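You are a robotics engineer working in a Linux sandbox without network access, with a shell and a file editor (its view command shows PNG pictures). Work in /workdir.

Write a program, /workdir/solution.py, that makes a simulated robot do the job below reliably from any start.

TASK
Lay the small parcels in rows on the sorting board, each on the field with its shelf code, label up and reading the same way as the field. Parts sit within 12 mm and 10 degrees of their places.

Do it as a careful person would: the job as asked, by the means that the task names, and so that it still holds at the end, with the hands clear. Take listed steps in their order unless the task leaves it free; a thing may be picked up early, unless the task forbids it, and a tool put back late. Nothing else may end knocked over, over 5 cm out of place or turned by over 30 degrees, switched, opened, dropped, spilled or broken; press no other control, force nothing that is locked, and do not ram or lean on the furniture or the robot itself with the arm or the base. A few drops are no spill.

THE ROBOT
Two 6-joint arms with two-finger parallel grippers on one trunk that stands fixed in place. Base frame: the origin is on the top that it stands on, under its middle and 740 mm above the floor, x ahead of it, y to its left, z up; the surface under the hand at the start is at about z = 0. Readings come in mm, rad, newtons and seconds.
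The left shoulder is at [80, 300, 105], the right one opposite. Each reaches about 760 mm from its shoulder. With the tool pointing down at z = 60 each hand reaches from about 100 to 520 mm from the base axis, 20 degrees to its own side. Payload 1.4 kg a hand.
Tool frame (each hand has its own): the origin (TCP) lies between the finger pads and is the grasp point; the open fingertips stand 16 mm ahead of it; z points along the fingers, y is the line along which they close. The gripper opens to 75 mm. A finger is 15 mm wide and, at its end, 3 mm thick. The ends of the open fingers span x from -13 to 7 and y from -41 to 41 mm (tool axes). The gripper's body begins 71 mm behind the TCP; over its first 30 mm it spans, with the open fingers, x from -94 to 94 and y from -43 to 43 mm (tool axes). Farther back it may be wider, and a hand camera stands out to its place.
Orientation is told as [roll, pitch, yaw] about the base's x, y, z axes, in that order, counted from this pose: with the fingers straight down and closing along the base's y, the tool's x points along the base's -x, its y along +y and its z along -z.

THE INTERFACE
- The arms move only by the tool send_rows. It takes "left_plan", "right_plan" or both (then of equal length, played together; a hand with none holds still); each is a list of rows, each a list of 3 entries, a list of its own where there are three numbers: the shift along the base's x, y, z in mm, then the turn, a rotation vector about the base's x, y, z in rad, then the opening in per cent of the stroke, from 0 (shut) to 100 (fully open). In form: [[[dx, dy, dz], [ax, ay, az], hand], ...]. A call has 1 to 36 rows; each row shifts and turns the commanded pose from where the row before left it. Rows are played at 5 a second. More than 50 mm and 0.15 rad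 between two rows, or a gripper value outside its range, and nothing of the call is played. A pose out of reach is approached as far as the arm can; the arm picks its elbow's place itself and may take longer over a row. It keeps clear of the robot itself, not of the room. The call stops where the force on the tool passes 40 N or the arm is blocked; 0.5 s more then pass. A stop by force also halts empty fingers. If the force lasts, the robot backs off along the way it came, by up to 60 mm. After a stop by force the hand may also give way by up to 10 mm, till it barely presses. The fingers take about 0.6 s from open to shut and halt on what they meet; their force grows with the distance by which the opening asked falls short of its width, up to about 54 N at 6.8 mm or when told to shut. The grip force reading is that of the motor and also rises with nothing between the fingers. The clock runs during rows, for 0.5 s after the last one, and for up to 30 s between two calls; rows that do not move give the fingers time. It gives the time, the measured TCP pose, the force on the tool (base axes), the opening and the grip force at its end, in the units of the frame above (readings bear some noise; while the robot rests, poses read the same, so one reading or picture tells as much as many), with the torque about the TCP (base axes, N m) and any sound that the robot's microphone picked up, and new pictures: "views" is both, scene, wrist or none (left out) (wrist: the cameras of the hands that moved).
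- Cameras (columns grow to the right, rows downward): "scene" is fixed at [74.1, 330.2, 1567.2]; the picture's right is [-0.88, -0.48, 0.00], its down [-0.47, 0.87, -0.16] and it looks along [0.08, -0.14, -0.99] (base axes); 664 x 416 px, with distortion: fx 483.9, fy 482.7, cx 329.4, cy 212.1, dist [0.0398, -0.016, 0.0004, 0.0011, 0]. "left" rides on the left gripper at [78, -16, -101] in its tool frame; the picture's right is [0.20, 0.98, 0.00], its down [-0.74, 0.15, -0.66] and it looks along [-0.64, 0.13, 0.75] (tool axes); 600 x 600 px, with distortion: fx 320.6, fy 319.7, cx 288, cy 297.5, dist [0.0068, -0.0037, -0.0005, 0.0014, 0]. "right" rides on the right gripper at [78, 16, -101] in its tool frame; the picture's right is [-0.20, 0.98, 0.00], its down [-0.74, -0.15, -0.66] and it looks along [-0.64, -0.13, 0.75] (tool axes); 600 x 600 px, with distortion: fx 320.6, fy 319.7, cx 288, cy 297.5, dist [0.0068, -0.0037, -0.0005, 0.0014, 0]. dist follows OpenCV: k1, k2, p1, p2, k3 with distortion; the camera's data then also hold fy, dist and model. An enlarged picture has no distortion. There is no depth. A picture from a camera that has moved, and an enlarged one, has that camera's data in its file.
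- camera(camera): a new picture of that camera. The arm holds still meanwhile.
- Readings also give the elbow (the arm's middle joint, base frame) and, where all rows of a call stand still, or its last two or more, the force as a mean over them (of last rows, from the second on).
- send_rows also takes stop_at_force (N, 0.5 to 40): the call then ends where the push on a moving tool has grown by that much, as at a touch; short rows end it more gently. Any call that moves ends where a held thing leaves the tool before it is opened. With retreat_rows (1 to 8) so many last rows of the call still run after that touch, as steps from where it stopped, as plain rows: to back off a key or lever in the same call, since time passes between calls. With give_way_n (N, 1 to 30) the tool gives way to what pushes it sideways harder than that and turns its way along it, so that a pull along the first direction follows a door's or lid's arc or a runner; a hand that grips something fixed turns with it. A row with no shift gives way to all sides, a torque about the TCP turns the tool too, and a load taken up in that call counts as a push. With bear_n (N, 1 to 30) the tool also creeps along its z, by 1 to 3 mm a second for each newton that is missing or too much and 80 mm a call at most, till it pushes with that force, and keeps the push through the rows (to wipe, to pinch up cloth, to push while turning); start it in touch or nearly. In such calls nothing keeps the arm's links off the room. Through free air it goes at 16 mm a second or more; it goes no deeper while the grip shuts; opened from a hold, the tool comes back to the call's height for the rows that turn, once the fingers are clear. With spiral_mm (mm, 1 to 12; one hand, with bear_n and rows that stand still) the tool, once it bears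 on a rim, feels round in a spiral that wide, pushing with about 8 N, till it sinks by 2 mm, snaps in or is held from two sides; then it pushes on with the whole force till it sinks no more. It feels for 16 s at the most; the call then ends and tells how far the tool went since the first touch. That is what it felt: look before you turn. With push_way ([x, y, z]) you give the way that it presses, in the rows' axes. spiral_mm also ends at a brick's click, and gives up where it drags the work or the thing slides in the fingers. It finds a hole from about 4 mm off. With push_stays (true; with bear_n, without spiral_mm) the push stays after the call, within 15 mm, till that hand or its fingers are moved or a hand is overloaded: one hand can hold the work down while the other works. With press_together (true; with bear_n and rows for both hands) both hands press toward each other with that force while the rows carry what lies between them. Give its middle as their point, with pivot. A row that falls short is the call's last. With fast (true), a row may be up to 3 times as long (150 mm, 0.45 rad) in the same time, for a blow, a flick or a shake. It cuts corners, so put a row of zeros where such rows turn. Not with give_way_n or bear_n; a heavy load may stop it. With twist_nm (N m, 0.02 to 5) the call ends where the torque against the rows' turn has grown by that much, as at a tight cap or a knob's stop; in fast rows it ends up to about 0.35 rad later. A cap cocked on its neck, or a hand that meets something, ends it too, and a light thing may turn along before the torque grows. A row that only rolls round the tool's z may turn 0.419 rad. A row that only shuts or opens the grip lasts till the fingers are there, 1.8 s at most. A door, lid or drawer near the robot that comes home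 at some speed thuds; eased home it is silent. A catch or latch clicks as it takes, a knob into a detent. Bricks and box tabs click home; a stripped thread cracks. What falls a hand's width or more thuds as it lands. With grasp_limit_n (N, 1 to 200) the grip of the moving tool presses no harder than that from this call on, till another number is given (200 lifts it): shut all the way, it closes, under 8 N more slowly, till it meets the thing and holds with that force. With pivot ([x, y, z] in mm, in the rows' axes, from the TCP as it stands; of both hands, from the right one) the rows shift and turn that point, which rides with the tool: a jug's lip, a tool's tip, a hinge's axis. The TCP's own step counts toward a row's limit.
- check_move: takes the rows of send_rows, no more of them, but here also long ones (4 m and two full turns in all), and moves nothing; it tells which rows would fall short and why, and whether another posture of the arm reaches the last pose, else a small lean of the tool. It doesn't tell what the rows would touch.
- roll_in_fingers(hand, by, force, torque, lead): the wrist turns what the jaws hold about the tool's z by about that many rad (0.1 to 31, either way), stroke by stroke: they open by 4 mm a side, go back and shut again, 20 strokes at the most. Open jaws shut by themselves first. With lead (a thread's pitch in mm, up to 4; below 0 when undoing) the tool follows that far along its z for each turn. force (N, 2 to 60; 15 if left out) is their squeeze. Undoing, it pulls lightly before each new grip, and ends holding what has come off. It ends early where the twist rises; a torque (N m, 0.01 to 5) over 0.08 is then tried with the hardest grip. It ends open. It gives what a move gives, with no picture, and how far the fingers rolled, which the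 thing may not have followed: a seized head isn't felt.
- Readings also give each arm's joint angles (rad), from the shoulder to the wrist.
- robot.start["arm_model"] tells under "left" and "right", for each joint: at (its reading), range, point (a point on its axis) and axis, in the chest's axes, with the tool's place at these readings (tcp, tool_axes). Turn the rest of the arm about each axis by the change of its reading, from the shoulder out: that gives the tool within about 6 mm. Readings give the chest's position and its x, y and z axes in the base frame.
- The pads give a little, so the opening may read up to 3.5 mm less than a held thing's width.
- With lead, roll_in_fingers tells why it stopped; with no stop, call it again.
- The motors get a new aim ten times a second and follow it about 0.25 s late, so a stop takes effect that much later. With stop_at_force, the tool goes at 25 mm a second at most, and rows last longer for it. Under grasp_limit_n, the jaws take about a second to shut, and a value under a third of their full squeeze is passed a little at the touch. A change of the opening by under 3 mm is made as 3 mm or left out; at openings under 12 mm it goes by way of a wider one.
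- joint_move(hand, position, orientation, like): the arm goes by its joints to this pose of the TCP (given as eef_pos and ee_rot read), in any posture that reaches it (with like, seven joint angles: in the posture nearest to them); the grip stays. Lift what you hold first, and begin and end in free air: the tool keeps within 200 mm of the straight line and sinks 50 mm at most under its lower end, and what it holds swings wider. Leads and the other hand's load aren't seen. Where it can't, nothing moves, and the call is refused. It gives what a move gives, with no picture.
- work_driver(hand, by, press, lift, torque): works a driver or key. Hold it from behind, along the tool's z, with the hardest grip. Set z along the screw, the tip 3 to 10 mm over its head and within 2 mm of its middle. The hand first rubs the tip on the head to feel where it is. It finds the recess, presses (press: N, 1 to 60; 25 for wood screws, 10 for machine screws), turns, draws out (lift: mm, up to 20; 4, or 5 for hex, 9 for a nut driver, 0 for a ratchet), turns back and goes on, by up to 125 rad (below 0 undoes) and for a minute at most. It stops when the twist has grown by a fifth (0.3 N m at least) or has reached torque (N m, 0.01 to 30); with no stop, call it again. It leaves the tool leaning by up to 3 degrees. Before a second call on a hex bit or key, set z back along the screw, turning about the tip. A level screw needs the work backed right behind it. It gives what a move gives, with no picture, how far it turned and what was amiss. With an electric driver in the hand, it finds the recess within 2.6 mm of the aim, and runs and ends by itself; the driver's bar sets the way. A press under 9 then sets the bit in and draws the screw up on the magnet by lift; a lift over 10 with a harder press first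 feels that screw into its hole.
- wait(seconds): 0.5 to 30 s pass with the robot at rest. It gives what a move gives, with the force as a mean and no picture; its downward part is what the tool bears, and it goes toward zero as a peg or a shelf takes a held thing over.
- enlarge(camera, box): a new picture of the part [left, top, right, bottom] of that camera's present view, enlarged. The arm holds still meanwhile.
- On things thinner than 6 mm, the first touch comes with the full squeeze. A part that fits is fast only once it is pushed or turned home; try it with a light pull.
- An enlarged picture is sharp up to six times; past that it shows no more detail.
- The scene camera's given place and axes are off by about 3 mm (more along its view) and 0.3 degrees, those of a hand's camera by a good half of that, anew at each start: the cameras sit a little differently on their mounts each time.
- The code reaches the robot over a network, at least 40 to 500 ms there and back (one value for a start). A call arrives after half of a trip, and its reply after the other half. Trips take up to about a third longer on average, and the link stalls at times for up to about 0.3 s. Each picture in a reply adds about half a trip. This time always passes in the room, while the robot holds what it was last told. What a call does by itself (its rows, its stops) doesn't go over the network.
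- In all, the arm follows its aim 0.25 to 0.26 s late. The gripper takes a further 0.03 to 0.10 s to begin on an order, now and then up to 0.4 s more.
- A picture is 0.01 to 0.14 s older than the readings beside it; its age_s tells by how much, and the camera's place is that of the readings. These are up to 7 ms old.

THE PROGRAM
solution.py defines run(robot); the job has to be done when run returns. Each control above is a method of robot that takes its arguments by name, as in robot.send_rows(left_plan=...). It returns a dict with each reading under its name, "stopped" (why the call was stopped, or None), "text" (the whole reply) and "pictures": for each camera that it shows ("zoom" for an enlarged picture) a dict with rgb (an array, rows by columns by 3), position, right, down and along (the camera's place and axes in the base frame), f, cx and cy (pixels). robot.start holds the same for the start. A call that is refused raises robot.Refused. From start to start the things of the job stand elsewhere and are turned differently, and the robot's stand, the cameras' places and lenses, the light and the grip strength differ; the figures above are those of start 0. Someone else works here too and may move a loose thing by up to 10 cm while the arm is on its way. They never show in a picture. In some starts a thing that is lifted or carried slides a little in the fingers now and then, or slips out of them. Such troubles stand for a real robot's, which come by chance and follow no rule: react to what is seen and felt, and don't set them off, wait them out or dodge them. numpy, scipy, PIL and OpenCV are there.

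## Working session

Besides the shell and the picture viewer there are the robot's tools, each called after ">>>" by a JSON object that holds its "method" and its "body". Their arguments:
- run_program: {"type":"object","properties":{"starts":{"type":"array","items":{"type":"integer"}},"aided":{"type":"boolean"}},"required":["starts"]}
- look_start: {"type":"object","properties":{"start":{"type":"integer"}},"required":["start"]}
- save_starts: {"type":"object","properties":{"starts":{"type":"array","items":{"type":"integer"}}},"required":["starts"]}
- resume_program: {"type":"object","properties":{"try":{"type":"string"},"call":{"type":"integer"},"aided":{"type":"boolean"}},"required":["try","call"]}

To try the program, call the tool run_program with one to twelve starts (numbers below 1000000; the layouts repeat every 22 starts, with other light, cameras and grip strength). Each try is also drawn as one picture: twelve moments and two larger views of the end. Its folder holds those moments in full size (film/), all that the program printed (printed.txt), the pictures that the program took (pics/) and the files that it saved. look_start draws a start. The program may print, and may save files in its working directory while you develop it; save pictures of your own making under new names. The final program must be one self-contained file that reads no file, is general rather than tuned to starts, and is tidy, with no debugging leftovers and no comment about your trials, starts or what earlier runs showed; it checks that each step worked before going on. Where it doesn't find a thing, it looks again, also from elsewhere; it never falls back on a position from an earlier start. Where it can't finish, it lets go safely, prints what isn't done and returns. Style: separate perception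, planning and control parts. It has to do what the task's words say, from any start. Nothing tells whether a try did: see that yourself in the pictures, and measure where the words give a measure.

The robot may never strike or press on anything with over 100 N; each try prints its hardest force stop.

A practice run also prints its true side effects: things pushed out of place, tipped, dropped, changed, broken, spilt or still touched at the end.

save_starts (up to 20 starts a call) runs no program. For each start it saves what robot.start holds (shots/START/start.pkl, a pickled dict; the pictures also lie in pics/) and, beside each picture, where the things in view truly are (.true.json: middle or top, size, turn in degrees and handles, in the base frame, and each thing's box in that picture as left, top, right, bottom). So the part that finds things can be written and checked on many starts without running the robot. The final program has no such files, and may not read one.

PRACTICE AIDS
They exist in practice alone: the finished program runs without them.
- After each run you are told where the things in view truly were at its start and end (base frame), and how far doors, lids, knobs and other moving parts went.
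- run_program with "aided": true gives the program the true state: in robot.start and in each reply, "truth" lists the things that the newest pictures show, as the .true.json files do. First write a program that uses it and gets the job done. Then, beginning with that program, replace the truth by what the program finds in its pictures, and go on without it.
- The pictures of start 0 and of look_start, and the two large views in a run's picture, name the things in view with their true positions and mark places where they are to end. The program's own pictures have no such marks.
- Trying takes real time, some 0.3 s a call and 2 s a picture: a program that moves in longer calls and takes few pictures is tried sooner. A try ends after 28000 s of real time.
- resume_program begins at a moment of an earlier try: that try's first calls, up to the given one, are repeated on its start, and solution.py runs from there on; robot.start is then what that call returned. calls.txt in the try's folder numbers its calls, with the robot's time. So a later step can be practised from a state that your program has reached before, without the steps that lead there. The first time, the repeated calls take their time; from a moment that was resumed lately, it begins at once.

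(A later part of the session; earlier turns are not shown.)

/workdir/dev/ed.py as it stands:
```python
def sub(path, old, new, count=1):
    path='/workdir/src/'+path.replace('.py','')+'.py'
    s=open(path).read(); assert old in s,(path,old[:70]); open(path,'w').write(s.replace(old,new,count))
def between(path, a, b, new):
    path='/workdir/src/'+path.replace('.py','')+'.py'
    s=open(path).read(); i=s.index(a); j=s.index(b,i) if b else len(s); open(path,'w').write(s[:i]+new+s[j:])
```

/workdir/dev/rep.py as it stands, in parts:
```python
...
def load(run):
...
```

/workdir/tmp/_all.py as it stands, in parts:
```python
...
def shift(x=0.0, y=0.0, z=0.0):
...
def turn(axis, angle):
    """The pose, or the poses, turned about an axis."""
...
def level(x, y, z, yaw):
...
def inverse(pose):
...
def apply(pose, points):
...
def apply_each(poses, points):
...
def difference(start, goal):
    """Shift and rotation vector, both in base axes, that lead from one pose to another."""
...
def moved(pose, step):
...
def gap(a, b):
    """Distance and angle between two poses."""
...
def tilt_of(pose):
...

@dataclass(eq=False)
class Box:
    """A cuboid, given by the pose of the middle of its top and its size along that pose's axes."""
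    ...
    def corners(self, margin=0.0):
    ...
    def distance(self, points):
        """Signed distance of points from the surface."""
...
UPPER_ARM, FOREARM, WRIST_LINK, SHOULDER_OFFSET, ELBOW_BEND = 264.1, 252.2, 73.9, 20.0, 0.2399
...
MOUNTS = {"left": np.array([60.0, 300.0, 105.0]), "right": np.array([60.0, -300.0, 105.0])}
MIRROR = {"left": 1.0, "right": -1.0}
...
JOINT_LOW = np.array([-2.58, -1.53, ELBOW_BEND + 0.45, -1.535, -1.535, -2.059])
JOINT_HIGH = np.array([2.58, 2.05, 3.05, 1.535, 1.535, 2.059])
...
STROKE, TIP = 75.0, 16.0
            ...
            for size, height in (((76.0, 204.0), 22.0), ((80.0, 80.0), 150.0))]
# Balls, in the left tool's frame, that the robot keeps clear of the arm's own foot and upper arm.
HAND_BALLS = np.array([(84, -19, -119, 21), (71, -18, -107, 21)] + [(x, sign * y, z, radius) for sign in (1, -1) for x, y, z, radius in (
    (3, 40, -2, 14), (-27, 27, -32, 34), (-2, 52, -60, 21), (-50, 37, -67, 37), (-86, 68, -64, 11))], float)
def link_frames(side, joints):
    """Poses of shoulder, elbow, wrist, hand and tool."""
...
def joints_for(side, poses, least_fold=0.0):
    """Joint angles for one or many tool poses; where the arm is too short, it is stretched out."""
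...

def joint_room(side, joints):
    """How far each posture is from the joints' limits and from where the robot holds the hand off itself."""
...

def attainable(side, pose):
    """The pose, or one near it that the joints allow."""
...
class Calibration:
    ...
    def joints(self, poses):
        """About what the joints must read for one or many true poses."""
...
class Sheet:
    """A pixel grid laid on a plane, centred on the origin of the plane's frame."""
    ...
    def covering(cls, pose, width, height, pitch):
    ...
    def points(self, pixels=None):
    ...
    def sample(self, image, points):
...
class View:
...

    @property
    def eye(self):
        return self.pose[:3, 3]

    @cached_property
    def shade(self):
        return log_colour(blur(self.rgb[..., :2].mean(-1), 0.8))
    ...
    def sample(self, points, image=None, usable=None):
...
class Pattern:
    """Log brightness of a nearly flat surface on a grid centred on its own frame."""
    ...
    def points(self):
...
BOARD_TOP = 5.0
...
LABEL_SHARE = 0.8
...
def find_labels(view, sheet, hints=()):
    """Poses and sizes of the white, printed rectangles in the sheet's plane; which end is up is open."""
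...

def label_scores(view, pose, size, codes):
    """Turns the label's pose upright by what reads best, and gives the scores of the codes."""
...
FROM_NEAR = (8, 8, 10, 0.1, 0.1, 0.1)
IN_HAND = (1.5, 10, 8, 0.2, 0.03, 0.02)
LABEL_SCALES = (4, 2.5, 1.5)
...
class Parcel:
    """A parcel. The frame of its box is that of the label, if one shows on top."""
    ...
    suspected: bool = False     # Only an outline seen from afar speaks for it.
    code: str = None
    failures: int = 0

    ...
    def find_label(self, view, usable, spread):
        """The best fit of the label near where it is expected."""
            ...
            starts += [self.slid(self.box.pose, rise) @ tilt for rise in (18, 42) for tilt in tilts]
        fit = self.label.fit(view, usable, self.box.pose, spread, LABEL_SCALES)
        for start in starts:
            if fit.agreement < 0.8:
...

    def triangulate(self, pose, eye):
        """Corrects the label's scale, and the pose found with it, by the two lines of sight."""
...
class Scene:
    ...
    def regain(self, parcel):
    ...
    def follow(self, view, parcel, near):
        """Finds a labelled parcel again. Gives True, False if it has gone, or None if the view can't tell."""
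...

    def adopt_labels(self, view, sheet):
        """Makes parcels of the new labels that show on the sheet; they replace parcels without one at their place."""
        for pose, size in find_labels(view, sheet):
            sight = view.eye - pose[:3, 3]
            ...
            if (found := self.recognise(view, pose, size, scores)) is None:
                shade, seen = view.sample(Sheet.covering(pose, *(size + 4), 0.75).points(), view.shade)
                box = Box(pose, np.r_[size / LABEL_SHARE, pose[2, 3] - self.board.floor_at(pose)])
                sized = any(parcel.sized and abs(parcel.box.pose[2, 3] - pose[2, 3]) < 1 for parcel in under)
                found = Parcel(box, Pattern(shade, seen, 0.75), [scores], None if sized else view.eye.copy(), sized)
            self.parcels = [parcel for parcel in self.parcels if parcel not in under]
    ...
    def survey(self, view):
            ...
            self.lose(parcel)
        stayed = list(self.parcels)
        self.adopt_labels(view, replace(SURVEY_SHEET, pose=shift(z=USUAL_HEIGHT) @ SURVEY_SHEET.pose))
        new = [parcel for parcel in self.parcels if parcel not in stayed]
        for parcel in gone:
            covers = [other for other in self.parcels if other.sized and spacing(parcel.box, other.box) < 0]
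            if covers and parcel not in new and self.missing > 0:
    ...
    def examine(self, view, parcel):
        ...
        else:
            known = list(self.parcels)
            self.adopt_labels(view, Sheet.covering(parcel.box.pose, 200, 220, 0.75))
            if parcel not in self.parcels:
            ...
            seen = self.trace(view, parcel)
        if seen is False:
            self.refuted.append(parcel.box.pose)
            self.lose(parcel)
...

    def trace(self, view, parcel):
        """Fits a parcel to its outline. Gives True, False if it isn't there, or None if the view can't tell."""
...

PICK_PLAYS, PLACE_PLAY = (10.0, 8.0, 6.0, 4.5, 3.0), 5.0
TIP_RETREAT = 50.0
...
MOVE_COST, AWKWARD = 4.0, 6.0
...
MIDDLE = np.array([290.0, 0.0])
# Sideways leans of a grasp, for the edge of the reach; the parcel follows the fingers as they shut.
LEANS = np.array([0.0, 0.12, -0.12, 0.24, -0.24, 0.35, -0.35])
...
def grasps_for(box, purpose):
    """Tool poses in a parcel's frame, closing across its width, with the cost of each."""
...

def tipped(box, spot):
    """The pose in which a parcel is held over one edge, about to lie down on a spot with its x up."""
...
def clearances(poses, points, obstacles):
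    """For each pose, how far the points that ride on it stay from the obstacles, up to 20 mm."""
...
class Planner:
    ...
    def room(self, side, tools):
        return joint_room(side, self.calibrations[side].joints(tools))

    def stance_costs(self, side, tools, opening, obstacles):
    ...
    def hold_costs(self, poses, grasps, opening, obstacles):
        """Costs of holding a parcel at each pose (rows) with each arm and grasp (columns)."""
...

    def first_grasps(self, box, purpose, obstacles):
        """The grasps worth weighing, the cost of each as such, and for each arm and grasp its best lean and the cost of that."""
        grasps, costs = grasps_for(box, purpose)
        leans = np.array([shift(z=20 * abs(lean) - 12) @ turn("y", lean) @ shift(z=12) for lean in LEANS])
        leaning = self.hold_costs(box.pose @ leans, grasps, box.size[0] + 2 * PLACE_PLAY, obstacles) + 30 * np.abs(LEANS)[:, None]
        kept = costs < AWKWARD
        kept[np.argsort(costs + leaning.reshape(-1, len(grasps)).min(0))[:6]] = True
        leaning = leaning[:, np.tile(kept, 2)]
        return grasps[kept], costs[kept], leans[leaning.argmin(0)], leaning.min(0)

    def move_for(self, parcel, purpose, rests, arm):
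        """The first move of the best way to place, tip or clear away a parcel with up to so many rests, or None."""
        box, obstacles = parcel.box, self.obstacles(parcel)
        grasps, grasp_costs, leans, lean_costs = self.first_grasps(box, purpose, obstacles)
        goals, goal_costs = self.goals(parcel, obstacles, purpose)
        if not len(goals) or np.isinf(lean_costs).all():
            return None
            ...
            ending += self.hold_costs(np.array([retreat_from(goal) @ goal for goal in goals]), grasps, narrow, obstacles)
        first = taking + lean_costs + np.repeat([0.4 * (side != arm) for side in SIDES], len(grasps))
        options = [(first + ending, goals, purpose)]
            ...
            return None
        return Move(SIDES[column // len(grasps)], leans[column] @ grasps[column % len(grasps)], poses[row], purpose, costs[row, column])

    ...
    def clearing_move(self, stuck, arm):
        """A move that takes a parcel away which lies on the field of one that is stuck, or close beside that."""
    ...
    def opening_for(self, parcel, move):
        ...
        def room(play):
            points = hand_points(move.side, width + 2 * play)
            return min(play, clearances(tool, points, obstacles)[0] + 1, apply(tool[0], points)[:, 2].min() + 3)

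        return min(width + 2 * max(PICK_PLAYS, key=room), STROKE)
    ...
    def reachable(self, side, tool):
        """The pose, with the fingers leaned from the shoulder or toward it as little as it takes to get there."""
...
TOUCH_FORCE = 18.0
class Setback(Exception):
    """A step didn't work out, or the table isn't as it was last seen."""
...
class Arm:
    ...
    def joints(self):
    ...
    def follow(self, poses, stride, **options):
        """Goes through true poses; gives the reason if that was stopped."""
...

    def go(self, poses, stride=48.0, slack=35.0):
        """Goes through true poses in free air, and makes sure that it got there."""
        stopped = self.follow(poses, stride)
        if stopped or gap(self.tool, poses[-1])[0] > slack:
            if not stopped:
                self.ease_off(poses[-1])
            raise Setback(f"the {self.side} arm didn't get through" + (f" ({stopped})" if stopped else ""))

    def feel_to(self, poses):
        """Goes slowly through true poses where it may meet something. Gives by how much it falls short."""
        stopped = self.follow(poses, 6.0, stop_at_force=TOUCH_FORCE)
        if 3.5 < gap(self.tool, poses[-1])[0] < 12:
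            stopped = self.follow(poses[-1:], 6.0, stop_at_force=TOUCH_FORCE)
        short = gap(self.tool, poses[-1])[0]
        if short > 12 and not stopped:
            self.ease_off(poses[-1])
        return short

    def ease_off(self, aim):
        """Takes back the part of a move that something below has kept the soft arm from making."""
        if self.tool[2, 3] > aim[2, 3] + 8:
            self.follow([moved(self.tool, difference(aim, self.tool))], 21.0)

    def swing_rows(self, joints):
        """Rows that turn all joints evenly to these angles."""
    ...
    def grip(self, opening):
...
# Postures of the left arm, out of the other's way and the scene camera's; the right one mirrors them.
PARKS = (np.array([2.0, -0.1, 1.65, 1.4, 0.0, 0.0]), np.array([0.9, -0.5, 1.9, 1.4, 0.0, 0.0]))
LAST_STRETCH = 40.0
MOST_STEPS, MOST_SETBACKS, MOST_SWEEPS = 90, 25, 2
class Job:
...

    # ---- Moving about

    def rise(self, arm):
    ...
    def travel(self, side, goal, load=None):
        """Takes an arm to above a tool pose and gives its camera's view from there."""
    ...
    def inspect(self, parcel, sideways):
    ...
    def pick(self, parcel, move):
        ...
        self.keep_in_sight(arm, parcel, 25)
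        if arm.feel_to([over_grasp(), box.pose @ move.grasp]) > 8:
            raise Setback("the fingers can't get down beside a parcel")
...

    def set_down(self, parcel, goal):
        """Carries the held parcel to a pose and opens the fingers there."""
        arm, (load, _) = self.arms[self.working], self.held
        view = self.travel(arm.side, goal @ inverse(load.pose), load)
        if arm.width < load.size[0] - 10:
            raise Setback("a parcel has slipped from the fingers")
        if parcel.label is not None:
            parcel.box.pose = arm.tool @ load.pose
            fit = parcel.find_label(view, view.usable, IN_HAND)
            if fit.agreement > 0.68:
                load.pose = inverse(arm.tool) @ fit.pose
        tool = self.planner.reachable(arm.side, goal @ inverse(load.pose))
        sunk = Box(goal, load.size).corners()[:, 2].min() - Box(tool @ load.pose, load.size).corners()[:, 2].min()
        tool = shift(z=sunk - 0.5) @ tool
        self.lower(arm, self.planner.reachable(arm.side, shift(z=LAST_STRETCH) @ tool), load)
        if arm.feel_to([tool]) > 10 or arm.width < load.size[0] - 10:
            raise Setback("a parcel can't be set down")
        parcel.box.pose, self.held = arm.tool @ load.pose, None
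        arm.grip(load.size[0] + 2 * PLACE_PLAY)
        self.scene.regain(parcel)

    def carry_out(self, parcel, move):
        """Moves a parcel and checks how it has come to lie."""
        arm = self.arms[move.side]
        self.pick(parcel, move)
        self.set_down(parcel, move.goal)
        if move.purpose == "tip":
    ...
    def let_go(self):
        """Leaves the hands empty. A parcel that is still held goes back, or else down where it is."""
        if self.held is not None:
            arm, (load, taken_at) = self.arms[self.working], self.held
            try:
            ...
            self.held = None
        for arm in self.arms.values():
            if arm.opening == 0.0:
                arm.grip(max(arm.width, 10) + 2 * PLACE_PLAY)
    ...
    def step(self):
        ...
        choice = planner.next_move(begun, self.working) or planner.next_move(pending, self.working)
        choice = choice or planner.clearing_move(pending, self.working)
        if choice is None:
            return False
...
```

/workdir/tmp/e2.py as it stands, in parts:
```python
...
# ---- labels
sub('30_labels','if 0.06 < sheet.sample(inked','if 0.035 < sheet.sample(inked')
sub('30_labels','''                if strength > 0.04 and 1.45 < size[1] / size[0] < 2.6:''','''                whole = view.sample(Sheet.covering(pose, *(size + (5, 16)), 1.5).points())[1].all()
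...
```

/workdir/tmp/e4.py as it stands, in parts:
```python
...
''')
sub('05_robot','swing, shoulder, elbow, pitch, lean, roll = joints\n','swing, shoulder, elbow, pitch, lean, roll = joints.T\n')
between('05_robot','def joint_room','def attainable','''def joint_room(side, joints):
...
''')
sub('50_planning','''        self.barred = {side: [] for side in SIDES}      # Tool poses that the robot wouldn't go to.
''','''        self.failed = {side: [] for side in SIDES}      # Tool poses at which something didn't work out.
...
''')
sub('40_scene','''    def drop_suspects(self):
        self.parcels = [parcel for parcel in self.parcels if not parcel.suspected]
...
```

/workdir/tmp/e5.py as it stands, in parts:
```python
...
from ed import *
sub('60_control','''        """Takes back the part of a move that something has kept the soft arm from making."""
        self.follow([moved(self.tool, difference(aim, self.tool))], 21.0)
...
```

```bash
cd /workdir; python3 - <<'EOF'
import sys; sys.path.insert(0,'dev')
from ed import *
# ---- robot
sub('05_robot',"# Balls, in the left tool's frame, that the robot keeps clear of the arm's own foot and upper arm.","# Balls, in the left tool's frame, that the robot keeps clear of the arms' feet and of the upper arm.")
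between('05_robot','def joint_room(','def attainable(','''def limit_room(joints):
    return np.minimum(joints - JOINT_LOW, JOINT_HIGH - joints).min(-1)


def joint_room(side, joints):
    """How far each posture is from the joints' limits and from where the robot holds the arm off itself."""
    room, close = limit_room(joints), (joints[:, 2] > 1.95) | (joints[:, 0] * MIRROR[side] < -1.1)
    if close.any():
        shoulder, elbow, *_, tool = link_frames(side, joints[close])
        pole = np.linalg.norm(apply_each(elbow, np.linspace(0, (0, 0, FOREARM), 8))[..., :2], axis=-1).min(1) - 44
        balls = apply_each(tool, HAND_BALLS[:, :3] * (1, MIRROR[side], 1))
        feet = np.min([Box(level(*mount[:2], 52, 0), np.array([28.0, 166.0, 200.0])).distance(balls) for mount in MOUNTS.values()], 0)
        balls = (balls - shoulder[:, None, :3, 3]) @ shoulder[:, :3, :3]
        balls[..., 2] -= np.clip(balls[..., 2], 0, UPPER_ARM)
        clear = (np.minimum(feet - 20, np.linalg.norm(balls, axis=-1) - 41) - HAND_BALLS[:, 3]).min(1)
        room[close] = np.minimum(room[close], (np.minimum(clear, pole) - 4) / 150)
    return room


''')
# ---- planning
sub('50_planning','PICK_PLAYS, PLACE_PLAY = (10.0, 8.0, 6.0, 4.5, 3.0), 5.0','PICK_PLAYS, PLACE_PLAY = (10.0, 15.0, 8.0, 6.0, 4.5, 3.0), 5.0')
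between('50_planning','# Sideways leans of a grasp','@dataclass(eq=False)\nclass Move','''# Leans, twists and sideways offsets of a grasp, for the edge of the reach; the parcel follows the fingers as they shut.
LEANS = np.array([(lean, 0.0, 0.0) for lean in (0.0, 0.12, -0.12, 0.24, -0.24, 0.35, -0.35)])
SLANTS = np.array(list(itertools.product(LEANS[:, 0], (0.0, 0.2, -0.2, 0.4, -0.4), (0.0, 5.0, -5.0, 10.0, -10.0))))


''')
sub('50_planning','''def tipped(box, spot):''','''def slanted(grasps, lean, twist, offset):
    return shift(z=20 * abs(lean) - 12) @ turn("y", lean) @ shift(z=12) @ grasps @ turn("z", twist) @ shift(y=offset)


def tipped(box, spot):''')
sub('50_planning','''        return joint_room(side, self.calibrations[side].joints(tools))
''','''        """The room that the joints have: the robot goes by their readings, but their end stops are where they truly are."""
        return np.minimum(joint_room(side, self.calibrations[side].joints(tools)), limit_room(joints_for(side, tools)) + 0.01)
''')
between('50_planning','    def first_grasps(','    def move_for(','''    def first_grasps(self, box, purpose, obstacles):
        """The grasps worth weighing and the cost of each as such; for each arm and grasp, its best slant and the cost of that."""
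        grasps, costs = grasps_for(box, purpose)
        body = Box(box.pose, box.size + (8, 8, 0))
        for slants, opening, avoided in ((LEANS, box.size[0] + 2 * PLACE_PLAY, obstacles), (SLANTS, STROKE, obstacles + [body])):
            options = np.array([slanted(grasps, *slant) for slant in slants])
            stances = self.hold_costs(box.pose[None], options.reshape(-1, 4, 4), opening, avoided).reshape(2, *options.shape[:2])
            stances = np.hstack(stances) + (np.abs(slants) @ (30, 20, 0.3))[:, None]
            if np.isfinite(stances).any():
                break
        kept = costs < AWKWARD
        kept[np.argsort(costs + stances.reshape(-1, len(grasps)).min(0))[:6]] = True
        columns = np.flatnonzero(np.tile(kept, 2))
        return grasps[kept], costs[kept], options[stances.argmin(0)[columns], columns % len(grasps)], stances.min(0)[columns]

''')
sub('50_planning','grasps, grasp_costs, leans, lean_costs = self.first_grasps','grasps, grasp_costs, slants, slant_costs = self.first_grasps')
sub('50_planning','np.isinf(lean_costs).all()','np.isinf(slant_costs).all()')
sub('50_planning','first = taking + lean_costs +','first = taking + slant_costs +')
sub('50_planning','leans[column] @ grasps[column % len(grasps)], poses[row]','slants[column], poses[row]')
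sub('50_planning','''            return min(play, clearances(tool, points, obstacles)[0] + 1, apply(tool[0], points)[:, 2].min() + 3)
''','''            return min(9, clearances(tool, points, [parcel.box])[0], clearances(tool, points, obstacles)[0] + 1,
                       apply(tool[0], points)[:, 2].min() + 3)
''')
# ---- control
between('60_control','    def go(self','    def swing_rows(','''    def go(self, poses, stride=48.0, slack=35.0):
        """Goes through true poses in free air, and makes sure that it got there."""
        stopped = self.follow(poses, stride)
        if stopped or self.settle(poses[-1]) > slack:
            raise Setback(f"the {self.side} arm didn't get through" + (f" ({stopped})" if stopped else ""))

    def feel_to(self, poses):
        """Goes slowly through true poses where it may meet something. Gives the shift by which it falls short."""
        stopped = self.follow(poses, 6.0, stop_at_force=TOUCH_FORCE)
        if 3.5 < gap(self.tool, poses[-1])[0] < 12:
            stopped = self.follow(poses[-1:], 6.0, stop_at_force=TOUCH_FORCE)
        if not stopped:
            self.settle(poses[-1])
        return difference(poses[-1], self.tool)[:3]

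    def settle(self, aim):
        """Takes back the part of a move that something has kept the soft arm from making, and gives its length."""
        miss = difference(aim, self.tool)
        if np.linalg.norm(np.r_[miss[:2], max(miss[2], 0)]) > 12:
            self.follow([moved(self.tool, miss)], 21.0)
        return np.linalg.norm(miss[:3])

''')
sub('60_control','''Gives the shift by which it falls short."""''','''Gives the shift from the last to where it got."""''')
# ---- job
sub('70_job','PARKS = (np.array([2.0, -0.1, 1.65, 1.4, 0.0, 0.0]), np.array([0.9, -0.5, 1.9, 1.4, 0.0, 0.0]))','PARKS = (np.array([2.0, -0.15, 1.75, 1.3, 0.0, 0.0]), np.array([0.9, -0.5, 1.95, 1.3, 0.0, 0.0]))')
sub('70_job','LAST_STRETCH = 40.0','LAST_STRETCH, MOST_SLIDE = 40.0, 24.0')
sub('70_job','if arm.feel_to([over_grasp(), box.pose @ move.grasp]) > 8:','if np.linalg.norm(arm.feel_to([over_grasp(), box.pose @ move.grasp])) > 8:')
between('70_job','    def set_down(','    def carry_out(','''    def set_down(self, parcel, goal):
        """Carries the held parcel to a pose and opens the fingers there. One that has slid in them touches down early."""
        arm, (load, _) = self.arms[self.working], self.held

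        def grounding(tool):
            return shift(z=Box(goal, load.size).corners()[:, 2].min() - Box(tool @ load.pose, load.size).corners()[:, 2].min())

        view = self.travel(arm.side, goal @ inverse(load.pose), load)
        if not self.holding:
            raise Setback("a parcel has slipped from the fingers")
        if parcel.label is not None:
            parcel.box.pose = arm.tool @ load.pose
            fit = parcel.find_label(view, view.usable, IN_HAND)
            if fit.agreement > 0.68:
                load.pose = inverse(arm.tool) @ fit.pose
        tool = self.planner.reachable(arm.side, goal @ inverse(load.pose))
        tool = shift(z=-0.5) @ grounding(tool) @ tool
        self.lower(arm, self.planner.reachable(arm.side, shift(z=LAST_STRETCH) @ tool), load)
        miss = arm.feel_to([tool])
        if np.hypot(*miss[:2]) > 10 or miss[2] > MOST_SLIDE or not self.holding:
            raise Setback("a parcel can't be set down")
        parcel.box.pose, self.held = grounding(arm.tool) @ arm.tool @ load.pose, None
        arm.grip(load.size[0] + 2 * PLACE_PLAY)
        self.scene.regain(parcel)

''')
sub('70_job','''    # ---- Moving about
''','''    @property
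    def holding(self):
        return self.held is not None and self.arms[self.working].width > self.held[0].size[0] - 10

    # ---- Moving about
''')
between('70_job','        if self.held is not None:\n            arm, (load, taken_at)','        for arm in self.arms.values():\n            if arm.opening == 0.0','''        if self.holding:
            arm, (load, taken_at) = self.arms[self.working], self.held
            try:
                self.set_down(self.current, taken_at @ load.pose)
            except Setback:
                if self.holding:
                    height = Box(arm.tool @ load.pose, load.size).corners()[:, 2].min()
                    arm.feel_to([shift(z=BOARD_TOP - height) @ arm.tool])
        self.held = None
''')
sub('70_job','''        choice = choice or planner.clearing_move(pending, self.working)
''','''        if choice is None and (unseen := [parcel for parcel in pending if parcel.eye is not None or parcel.suspected]):
            self.current, self.surveyed = unseen[0], False
            unseen[0].failures += 1
            self.inspect(unseen[0], False)
            return True
        choice = choice or planner.clearing_move(pending, self.working)
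''')
# ---- scene
sub('40_scene','IN_HAND = (1.5, 10, 8, 0.2, 0.03, 0.02)','IN_HAND = (2.5, 10, 8, 0.2, 0.06, 0.05)')
sub('40_scene','''    code: str = None
''','''    checked: bool = False       # The label's extent has been measured from straight above.
    code: str = None
''')
sub('40_scene','''        fit = self.label.fit(view, usable, self.box.pose, spread, LABEL_SCALES)
''','''        elif spread is IN_HAND:
            starts += [shift(z=-slide) @ self.box.pose for slide in (10, 20)]
        fit = self.label.fit(view, usable, self.box.pose, spread, LABEL_SCALES)
''')
sub('40_scene','''    def triangulate(self''','''    def check_label(self, view):
        """Measures the label anew in a view from above, since shade or a slanting view may have cut it short."""
        for pose, size in find_labels(view, Sheet.covering(self.box.pose, 110, 190, 0.75)):
            across, along, _ = apply(inverse(self.box.pose), pose[:3, 3])
            if abs(across) < 5 and abs(along) < 20:
                self.box.pose, self.box.size[1] = self.box.pose @ shift(across, along), size[1] / LABEL_SHARE
                self.label, self.checked = label_pattern(view, self.box.pose, size), True

    def triangulate(self''')
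sub('30_labels','''def label_scores(''','''def label_pattern(view, pose, size):
    return Pattern(*view.sample(Sheet.covering(pose, *(size + 4), 0.75).points(), view.shade), 0.75)


def label_scores(''')
sub('40_scene','''    def adopt_labels(self, view, sheet):''','''    def adopt_labels(self, view, sheet, hints=()):''')
sub('40_scene','for pose, size in find_labels(view, sheet):','for pose, size in find_labels(view, sheet, hints):')
sub('40_scene','''                shade, seen = view.sample(Sheet.covering(pose, *(size + 4), 0.75).points(), view.shade)
''','')
sub('40_scene','''Parcel(box, Pattern(shade, seen, 0.75), [scores], None if sized else view.eye.copy(), sized)''','''Parcel(box, label_pattern(view, pose, size), [scores], None if sized else view.eye.copy(), sized,
                               checked=view is self.overview)''')
sub('40_scene','''        stayed = list(self.parcels)
''','''        stayed = list(self.parcels)
        for parcel in stayed:
            if parcel.eye is None and not parcel.checked and tilt_of(parcel.box.pose) < 0.01:
                parcel.check_label(view)
''')
between('40_scene','''        else:
            known = list(self.parcels)''','''        if seen is False:
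            self.refuted''','''        elif found := self.uncover(view, parcel):
            return found
        else:
            seen = self.trace(view, parcel)
            if seen and parcel.printed and (found := self.uncover(view, parcel, [(parcel.box.pose, LABEL_SHARE * parcel.box.size[:2])])):
                return found
''')
sub('40_scene','''    def trace(self''','''    def uncover(self, view, parcel, hints=()):
        """The parcel that takes this one's place because a label shows on its top, or None."""
        known = list(self.parcels)
        self.adopt_labels(view, Sheet.covering(parcel.box.pose, 200, 220, 0.75), hints)
        new = [other for other in self.parcels if other not in known and parcel not in self.parcels]
        return min(new, key=lambda other: gap(other.box.pose, parcel.box.pose)[0], default=None)

    def trace(self''')
EOF
time python3 dev/t_plan2.py 17 13 0 19
```

```text
17 yc -168.0 12 moves 18 left [] t 21 8-4Rt0/5 11-2Rt0/6 11-2Rp0/4 11-1Rp0/6 11-3Rp20/6 8-2Rp0/5 8-1Lr0/11 8-1Rp0/6 11-4Rr10/11 11-4Rp0/4 8-3Rr40/28 8-3Rp0/4 8-6Rp0/4 8-4Lp10/6 11-5Lr10/10 11-5Rp0/5 11-6Rp10/4 8-5Lp0/5
13 yc -170.0 12 moves 17 left [] t 15 8-4Rt0/5 11-2Lt10/6 11-2Rp10/5 11-1Rp0/5 11-3Rp10/5 8-2Rp0/5 8-1Lr0/11 8-1Rp0/5 8-3Lr0/10 8-3Rp0/5 11-4Rp0/7 8-6Rp0/4 8-4Lp10/6 11-5Lr10/10 11-5Rp0/5 11-6Rp17/12 8-5Lp0/5
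0 yc 139.5 12 moves 18 left [] t 18 8-4Rt0/5 11-2Lt0/6 11-5Lp0/4 8-4Lp0/4 11-6Rr0/12 11-6Lp10/7 8-6Rr0/10 8-6Lp10/5 8-5Lr0/9 8-5Lp0/4 11-1Lr0/9 11-1Lp10/4 11-2Lp0/4 11-4Lp10/5 8-1Lp0/5 8-3Lp10/5 11-3Rp20/8 8-2Rp0/5
19 yc 129.0 12 moves 20 left [] t 21 8-4Rt0/5 11-2Lt0/6 11-5Lp0/4 8-5Lp0/4 11-6Rr0/9 11-6Lp0/5 8-6Rr0/11 8-6Lp0/6 8-1Lp0/4 8-2Rp0/5 8-4Rc0/6 11-2Lr0/10 11-2Lp0/4 11-4Lp12/10 11-3Rr10/11 11-3Lp0/5 8-3Lr20/11 8-3Lp0/4 11-1Lp10/5 8-4Rp10/6
real	1m15.472s
user	1m21.125s
sys	0m2.592s
```

```bash
cd /workdir && ls && wc -l src/*.py && cat dev/build.sh && cat dev/debug.py
```

```text
dev
pics
runs
shots
solution.py
src
start0
tmp
   121 src/00_geometry.py
   156 src/05_robot.py
   277 src/10_views.py
   177 src/20_table.py
   136 src/25_reading.py
   121 src/30_labels.py
   130 src/35_outlines.py
   300 src/40_scene.py
   295 src/50_planning.py
   116 src/60_control.py
   319 src/70_job.py
  2148 total
#!/bin/bash
cd /workdir
if [ "$1" = final ]; then cat src/*.py > solution.py; else cat src/*.py dev/debug.py > solution.py; fi
python3 -c "import ast;ast.parse(open('solution.py').read())" && wc -l solution.py


# ---------------- development logging (not part of the final program) ----------------
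import pickle as _pickle, time as _time, traceback as _traceback
_T0 = _time.time()
_out = open("trace.txt", "w")
_state = dict(call=0, reply=None, truth={})
_SIZES = dict(zip([f"{a}-{b}" for a in (8, 11) for b in range(1, 7)], [(52,108,50),(50,104,42),(46,88,54),(54,100,36),(48,110,46),(52,92,40),(48,98,33),(54,106,45),(46,102,38),(50,86,48),(52,96,31),(47,94,43)]))
def _log(*a):
    print(f"[{_state['call']}]", *a, file=_out, flush=True)
def _p(pose):
    return f"({pose[0,3]:.1f},{pose[1,3]:.1f},{pose[2,3]:.1f} y{np.degrees(yaw_of(pose)):.1f} t{np.degrees(min(tilt_of(pose),tilt_of(pose@DOWN))):.1f})"
def _d(a, b):
    d = difference(a, b)
    return f"{d[:3].round(1)} {np.degrees(d[3:]).round(1)}"
def _true_near(pose):
    ts = list(_state["truth"].items())
    if not ts: return ""
    k, t = min(ts, key=lambda kt: np.linalg.norm(np.array(kt[1]["centre"][:2]) - pose[:2, 3]))
    return f"true {k} {t['centre']} y{t['yaw']} t{t['tilt']}"
class _Recorder:
    def __init__(self, robot):
        self._robot, self.start, self.Refused = robot, robot.start, robot.Refused
        self._file = open("replies.pkl", "wb")
        self._keep("start", {}, robot.start)
    def _keep(self, name, kw, reply):
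        slim = dict(reply)
        slim["pictures"] = {c: {k: (cv2.imencode(".png", v)[1].tobytes() if k == "rgb" else v) for k, v in p.items()} for c, p in (reply.get("pictures") or {}).items()}
        _pickle.dump((name, kw, slim), self._file); self._file.flush()
        for t in reply.get("truth") or []:
            if "parcel" in t["name"]:
                k = min(_SIZES, key=lambda k: np.abs(np.array(_SIZES[k]) - t["size"]).sum())
                _state["truth"][k] = t
        _state["reply"] = reply
    def __getattr__(self, name):
        def call(**kw):
            _state["call"] += 1
            reply = getattr(self._robot, name)(**kw)
            self._keep(name, kw, reply)
            if name == "send_rows":
                sides = [s for s in SIDES if f"{s}_plan" in kw]
                _log("   rows", sides[0][0], len(kw[sides[0] + "_plan"]), f"t={reply['time_s']}", "F", reply[sides[0] + "_wrist_force"], "w", reply[sides[0] + "_gripper_width"], reply[sides[0] + "_grip_force"], reply["stopped"] or "", {k: v for k, v in reply.items() if not k.startswith(("left_", "right_", "chest", "time_s", "text", "pictures", "stopped", "truth")) and "joints allow" not in k} or "")
            return reply
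        return call
def _wrap(cls, name, after=None, before=None):
    old = getattr(cls, name)
    def new(self, *a, **k):
        if before: before(self, *a, **k)
        r = old(self, *a, **k)
        if after: after(r, self, *a, **k)
        return r
    setattr(cls, name, new)
_wrap(Pattern, "fit", lambda r, s, v, u, pose, spread, sc: (s.pitch > 1 or v.eye[2] < 600) and _log("     fit", "ground" if s.pitch > 1 else "label", f"ag {r.agreement:.2f} area {r.area / (100 if s.pitch > 1 else s.area):.2f}", _d(pose, r.pose)))
_wrap(Ground, "locate", lambda r, s, *a: r is None and _log("   NOT LOCATED"))
_wrap(Calibration, "learn", None, lambda s, read, true: _log("   located", s.side[0], _p(true), "miss", _d(s.true(read), true)))
_wrap(Arm, "follow", lambda r, s, poses, *a, **k: poses and _log("   ->", _p(poses[-1]), "err", _d(poses[-1], s.tool)))
_wrap(Scene, "survey", lambda r, s, v: [_log("survey", len(s.parcels))] + [_log("   ", p.code, _p(p.box.pose), p.box.size.round(1), "" if p.eye is None else "guess", "perched" if p.perched else "", "suspected" if p.suspected else "", _true_near(p.box.pose)) for p in s.parcels])
_wrap(Scene, "examine", lambda r, s, v, p: _log("  examine", p.code, "->", r and (_p(r.box.pose), r.box.size.round(1).tolist(), r.label is not None and sorted([(round(x), k) for k, x in r.readings[-1].items()])[::-1][:2]), _true_near(p.box.pose)))
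_wrap(Outline, "fit", lambda r, s, g, *a: s.view.eye[2] < 600 and _log("     outline", _d(g.pose, r.pose), r.size.round(1), "support", np.round(s.support(r), 2)))
_old_share = print_share
def print_share(*a):
    r = _old_share(*a); _log("  print share", r); return r
_wrap(Job, "approach", None, lambda s, p, aim, m: _log("MOVE", p.code, aim, m.side, m.purpose, "from", _p(p.box.pose), "to", _p(m.goal), "grasp", _p(m.grasp), f"cost {m.cost:.1f}", f"real {_time.time() - _T0:.0f}"))
_wrap(Job, "pick", lambda r, s, p, m: _log("  held", _p(s.held[0].pose), s.held[0].size.round(1), m.purpose, "to", _p(m.goal)))
_wrap(Job, "keep_in_sight", lambda r, s, a, p, l: _log("   sight", _p(p.box.pose), _true_near(p.box.pose)))
_wrap(Job, "sweep", None, lambda s: _log("SWEEP"))
_wrap(Job, "inspect", None, lambda s, p, sw: _log("INSPECT", p.code, _p(p.box.pose), "sideways" if sw else "top", "perched" if p.perched else ""))
_old_init = Setback.__init__
def _init(self, *a):
    _old_init(self, *a); _log("SETBACK", *a)
Setback.__init__ = _init
_run = run
def run(robot):
    try:
        _run(_Recorder(robot))
    except BaseException:
        _log(_traceback.format_exc()); raise
    _log("END real %.0f cpu %.0f" % (_time.time() - _T0, _time.process_time()))
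```

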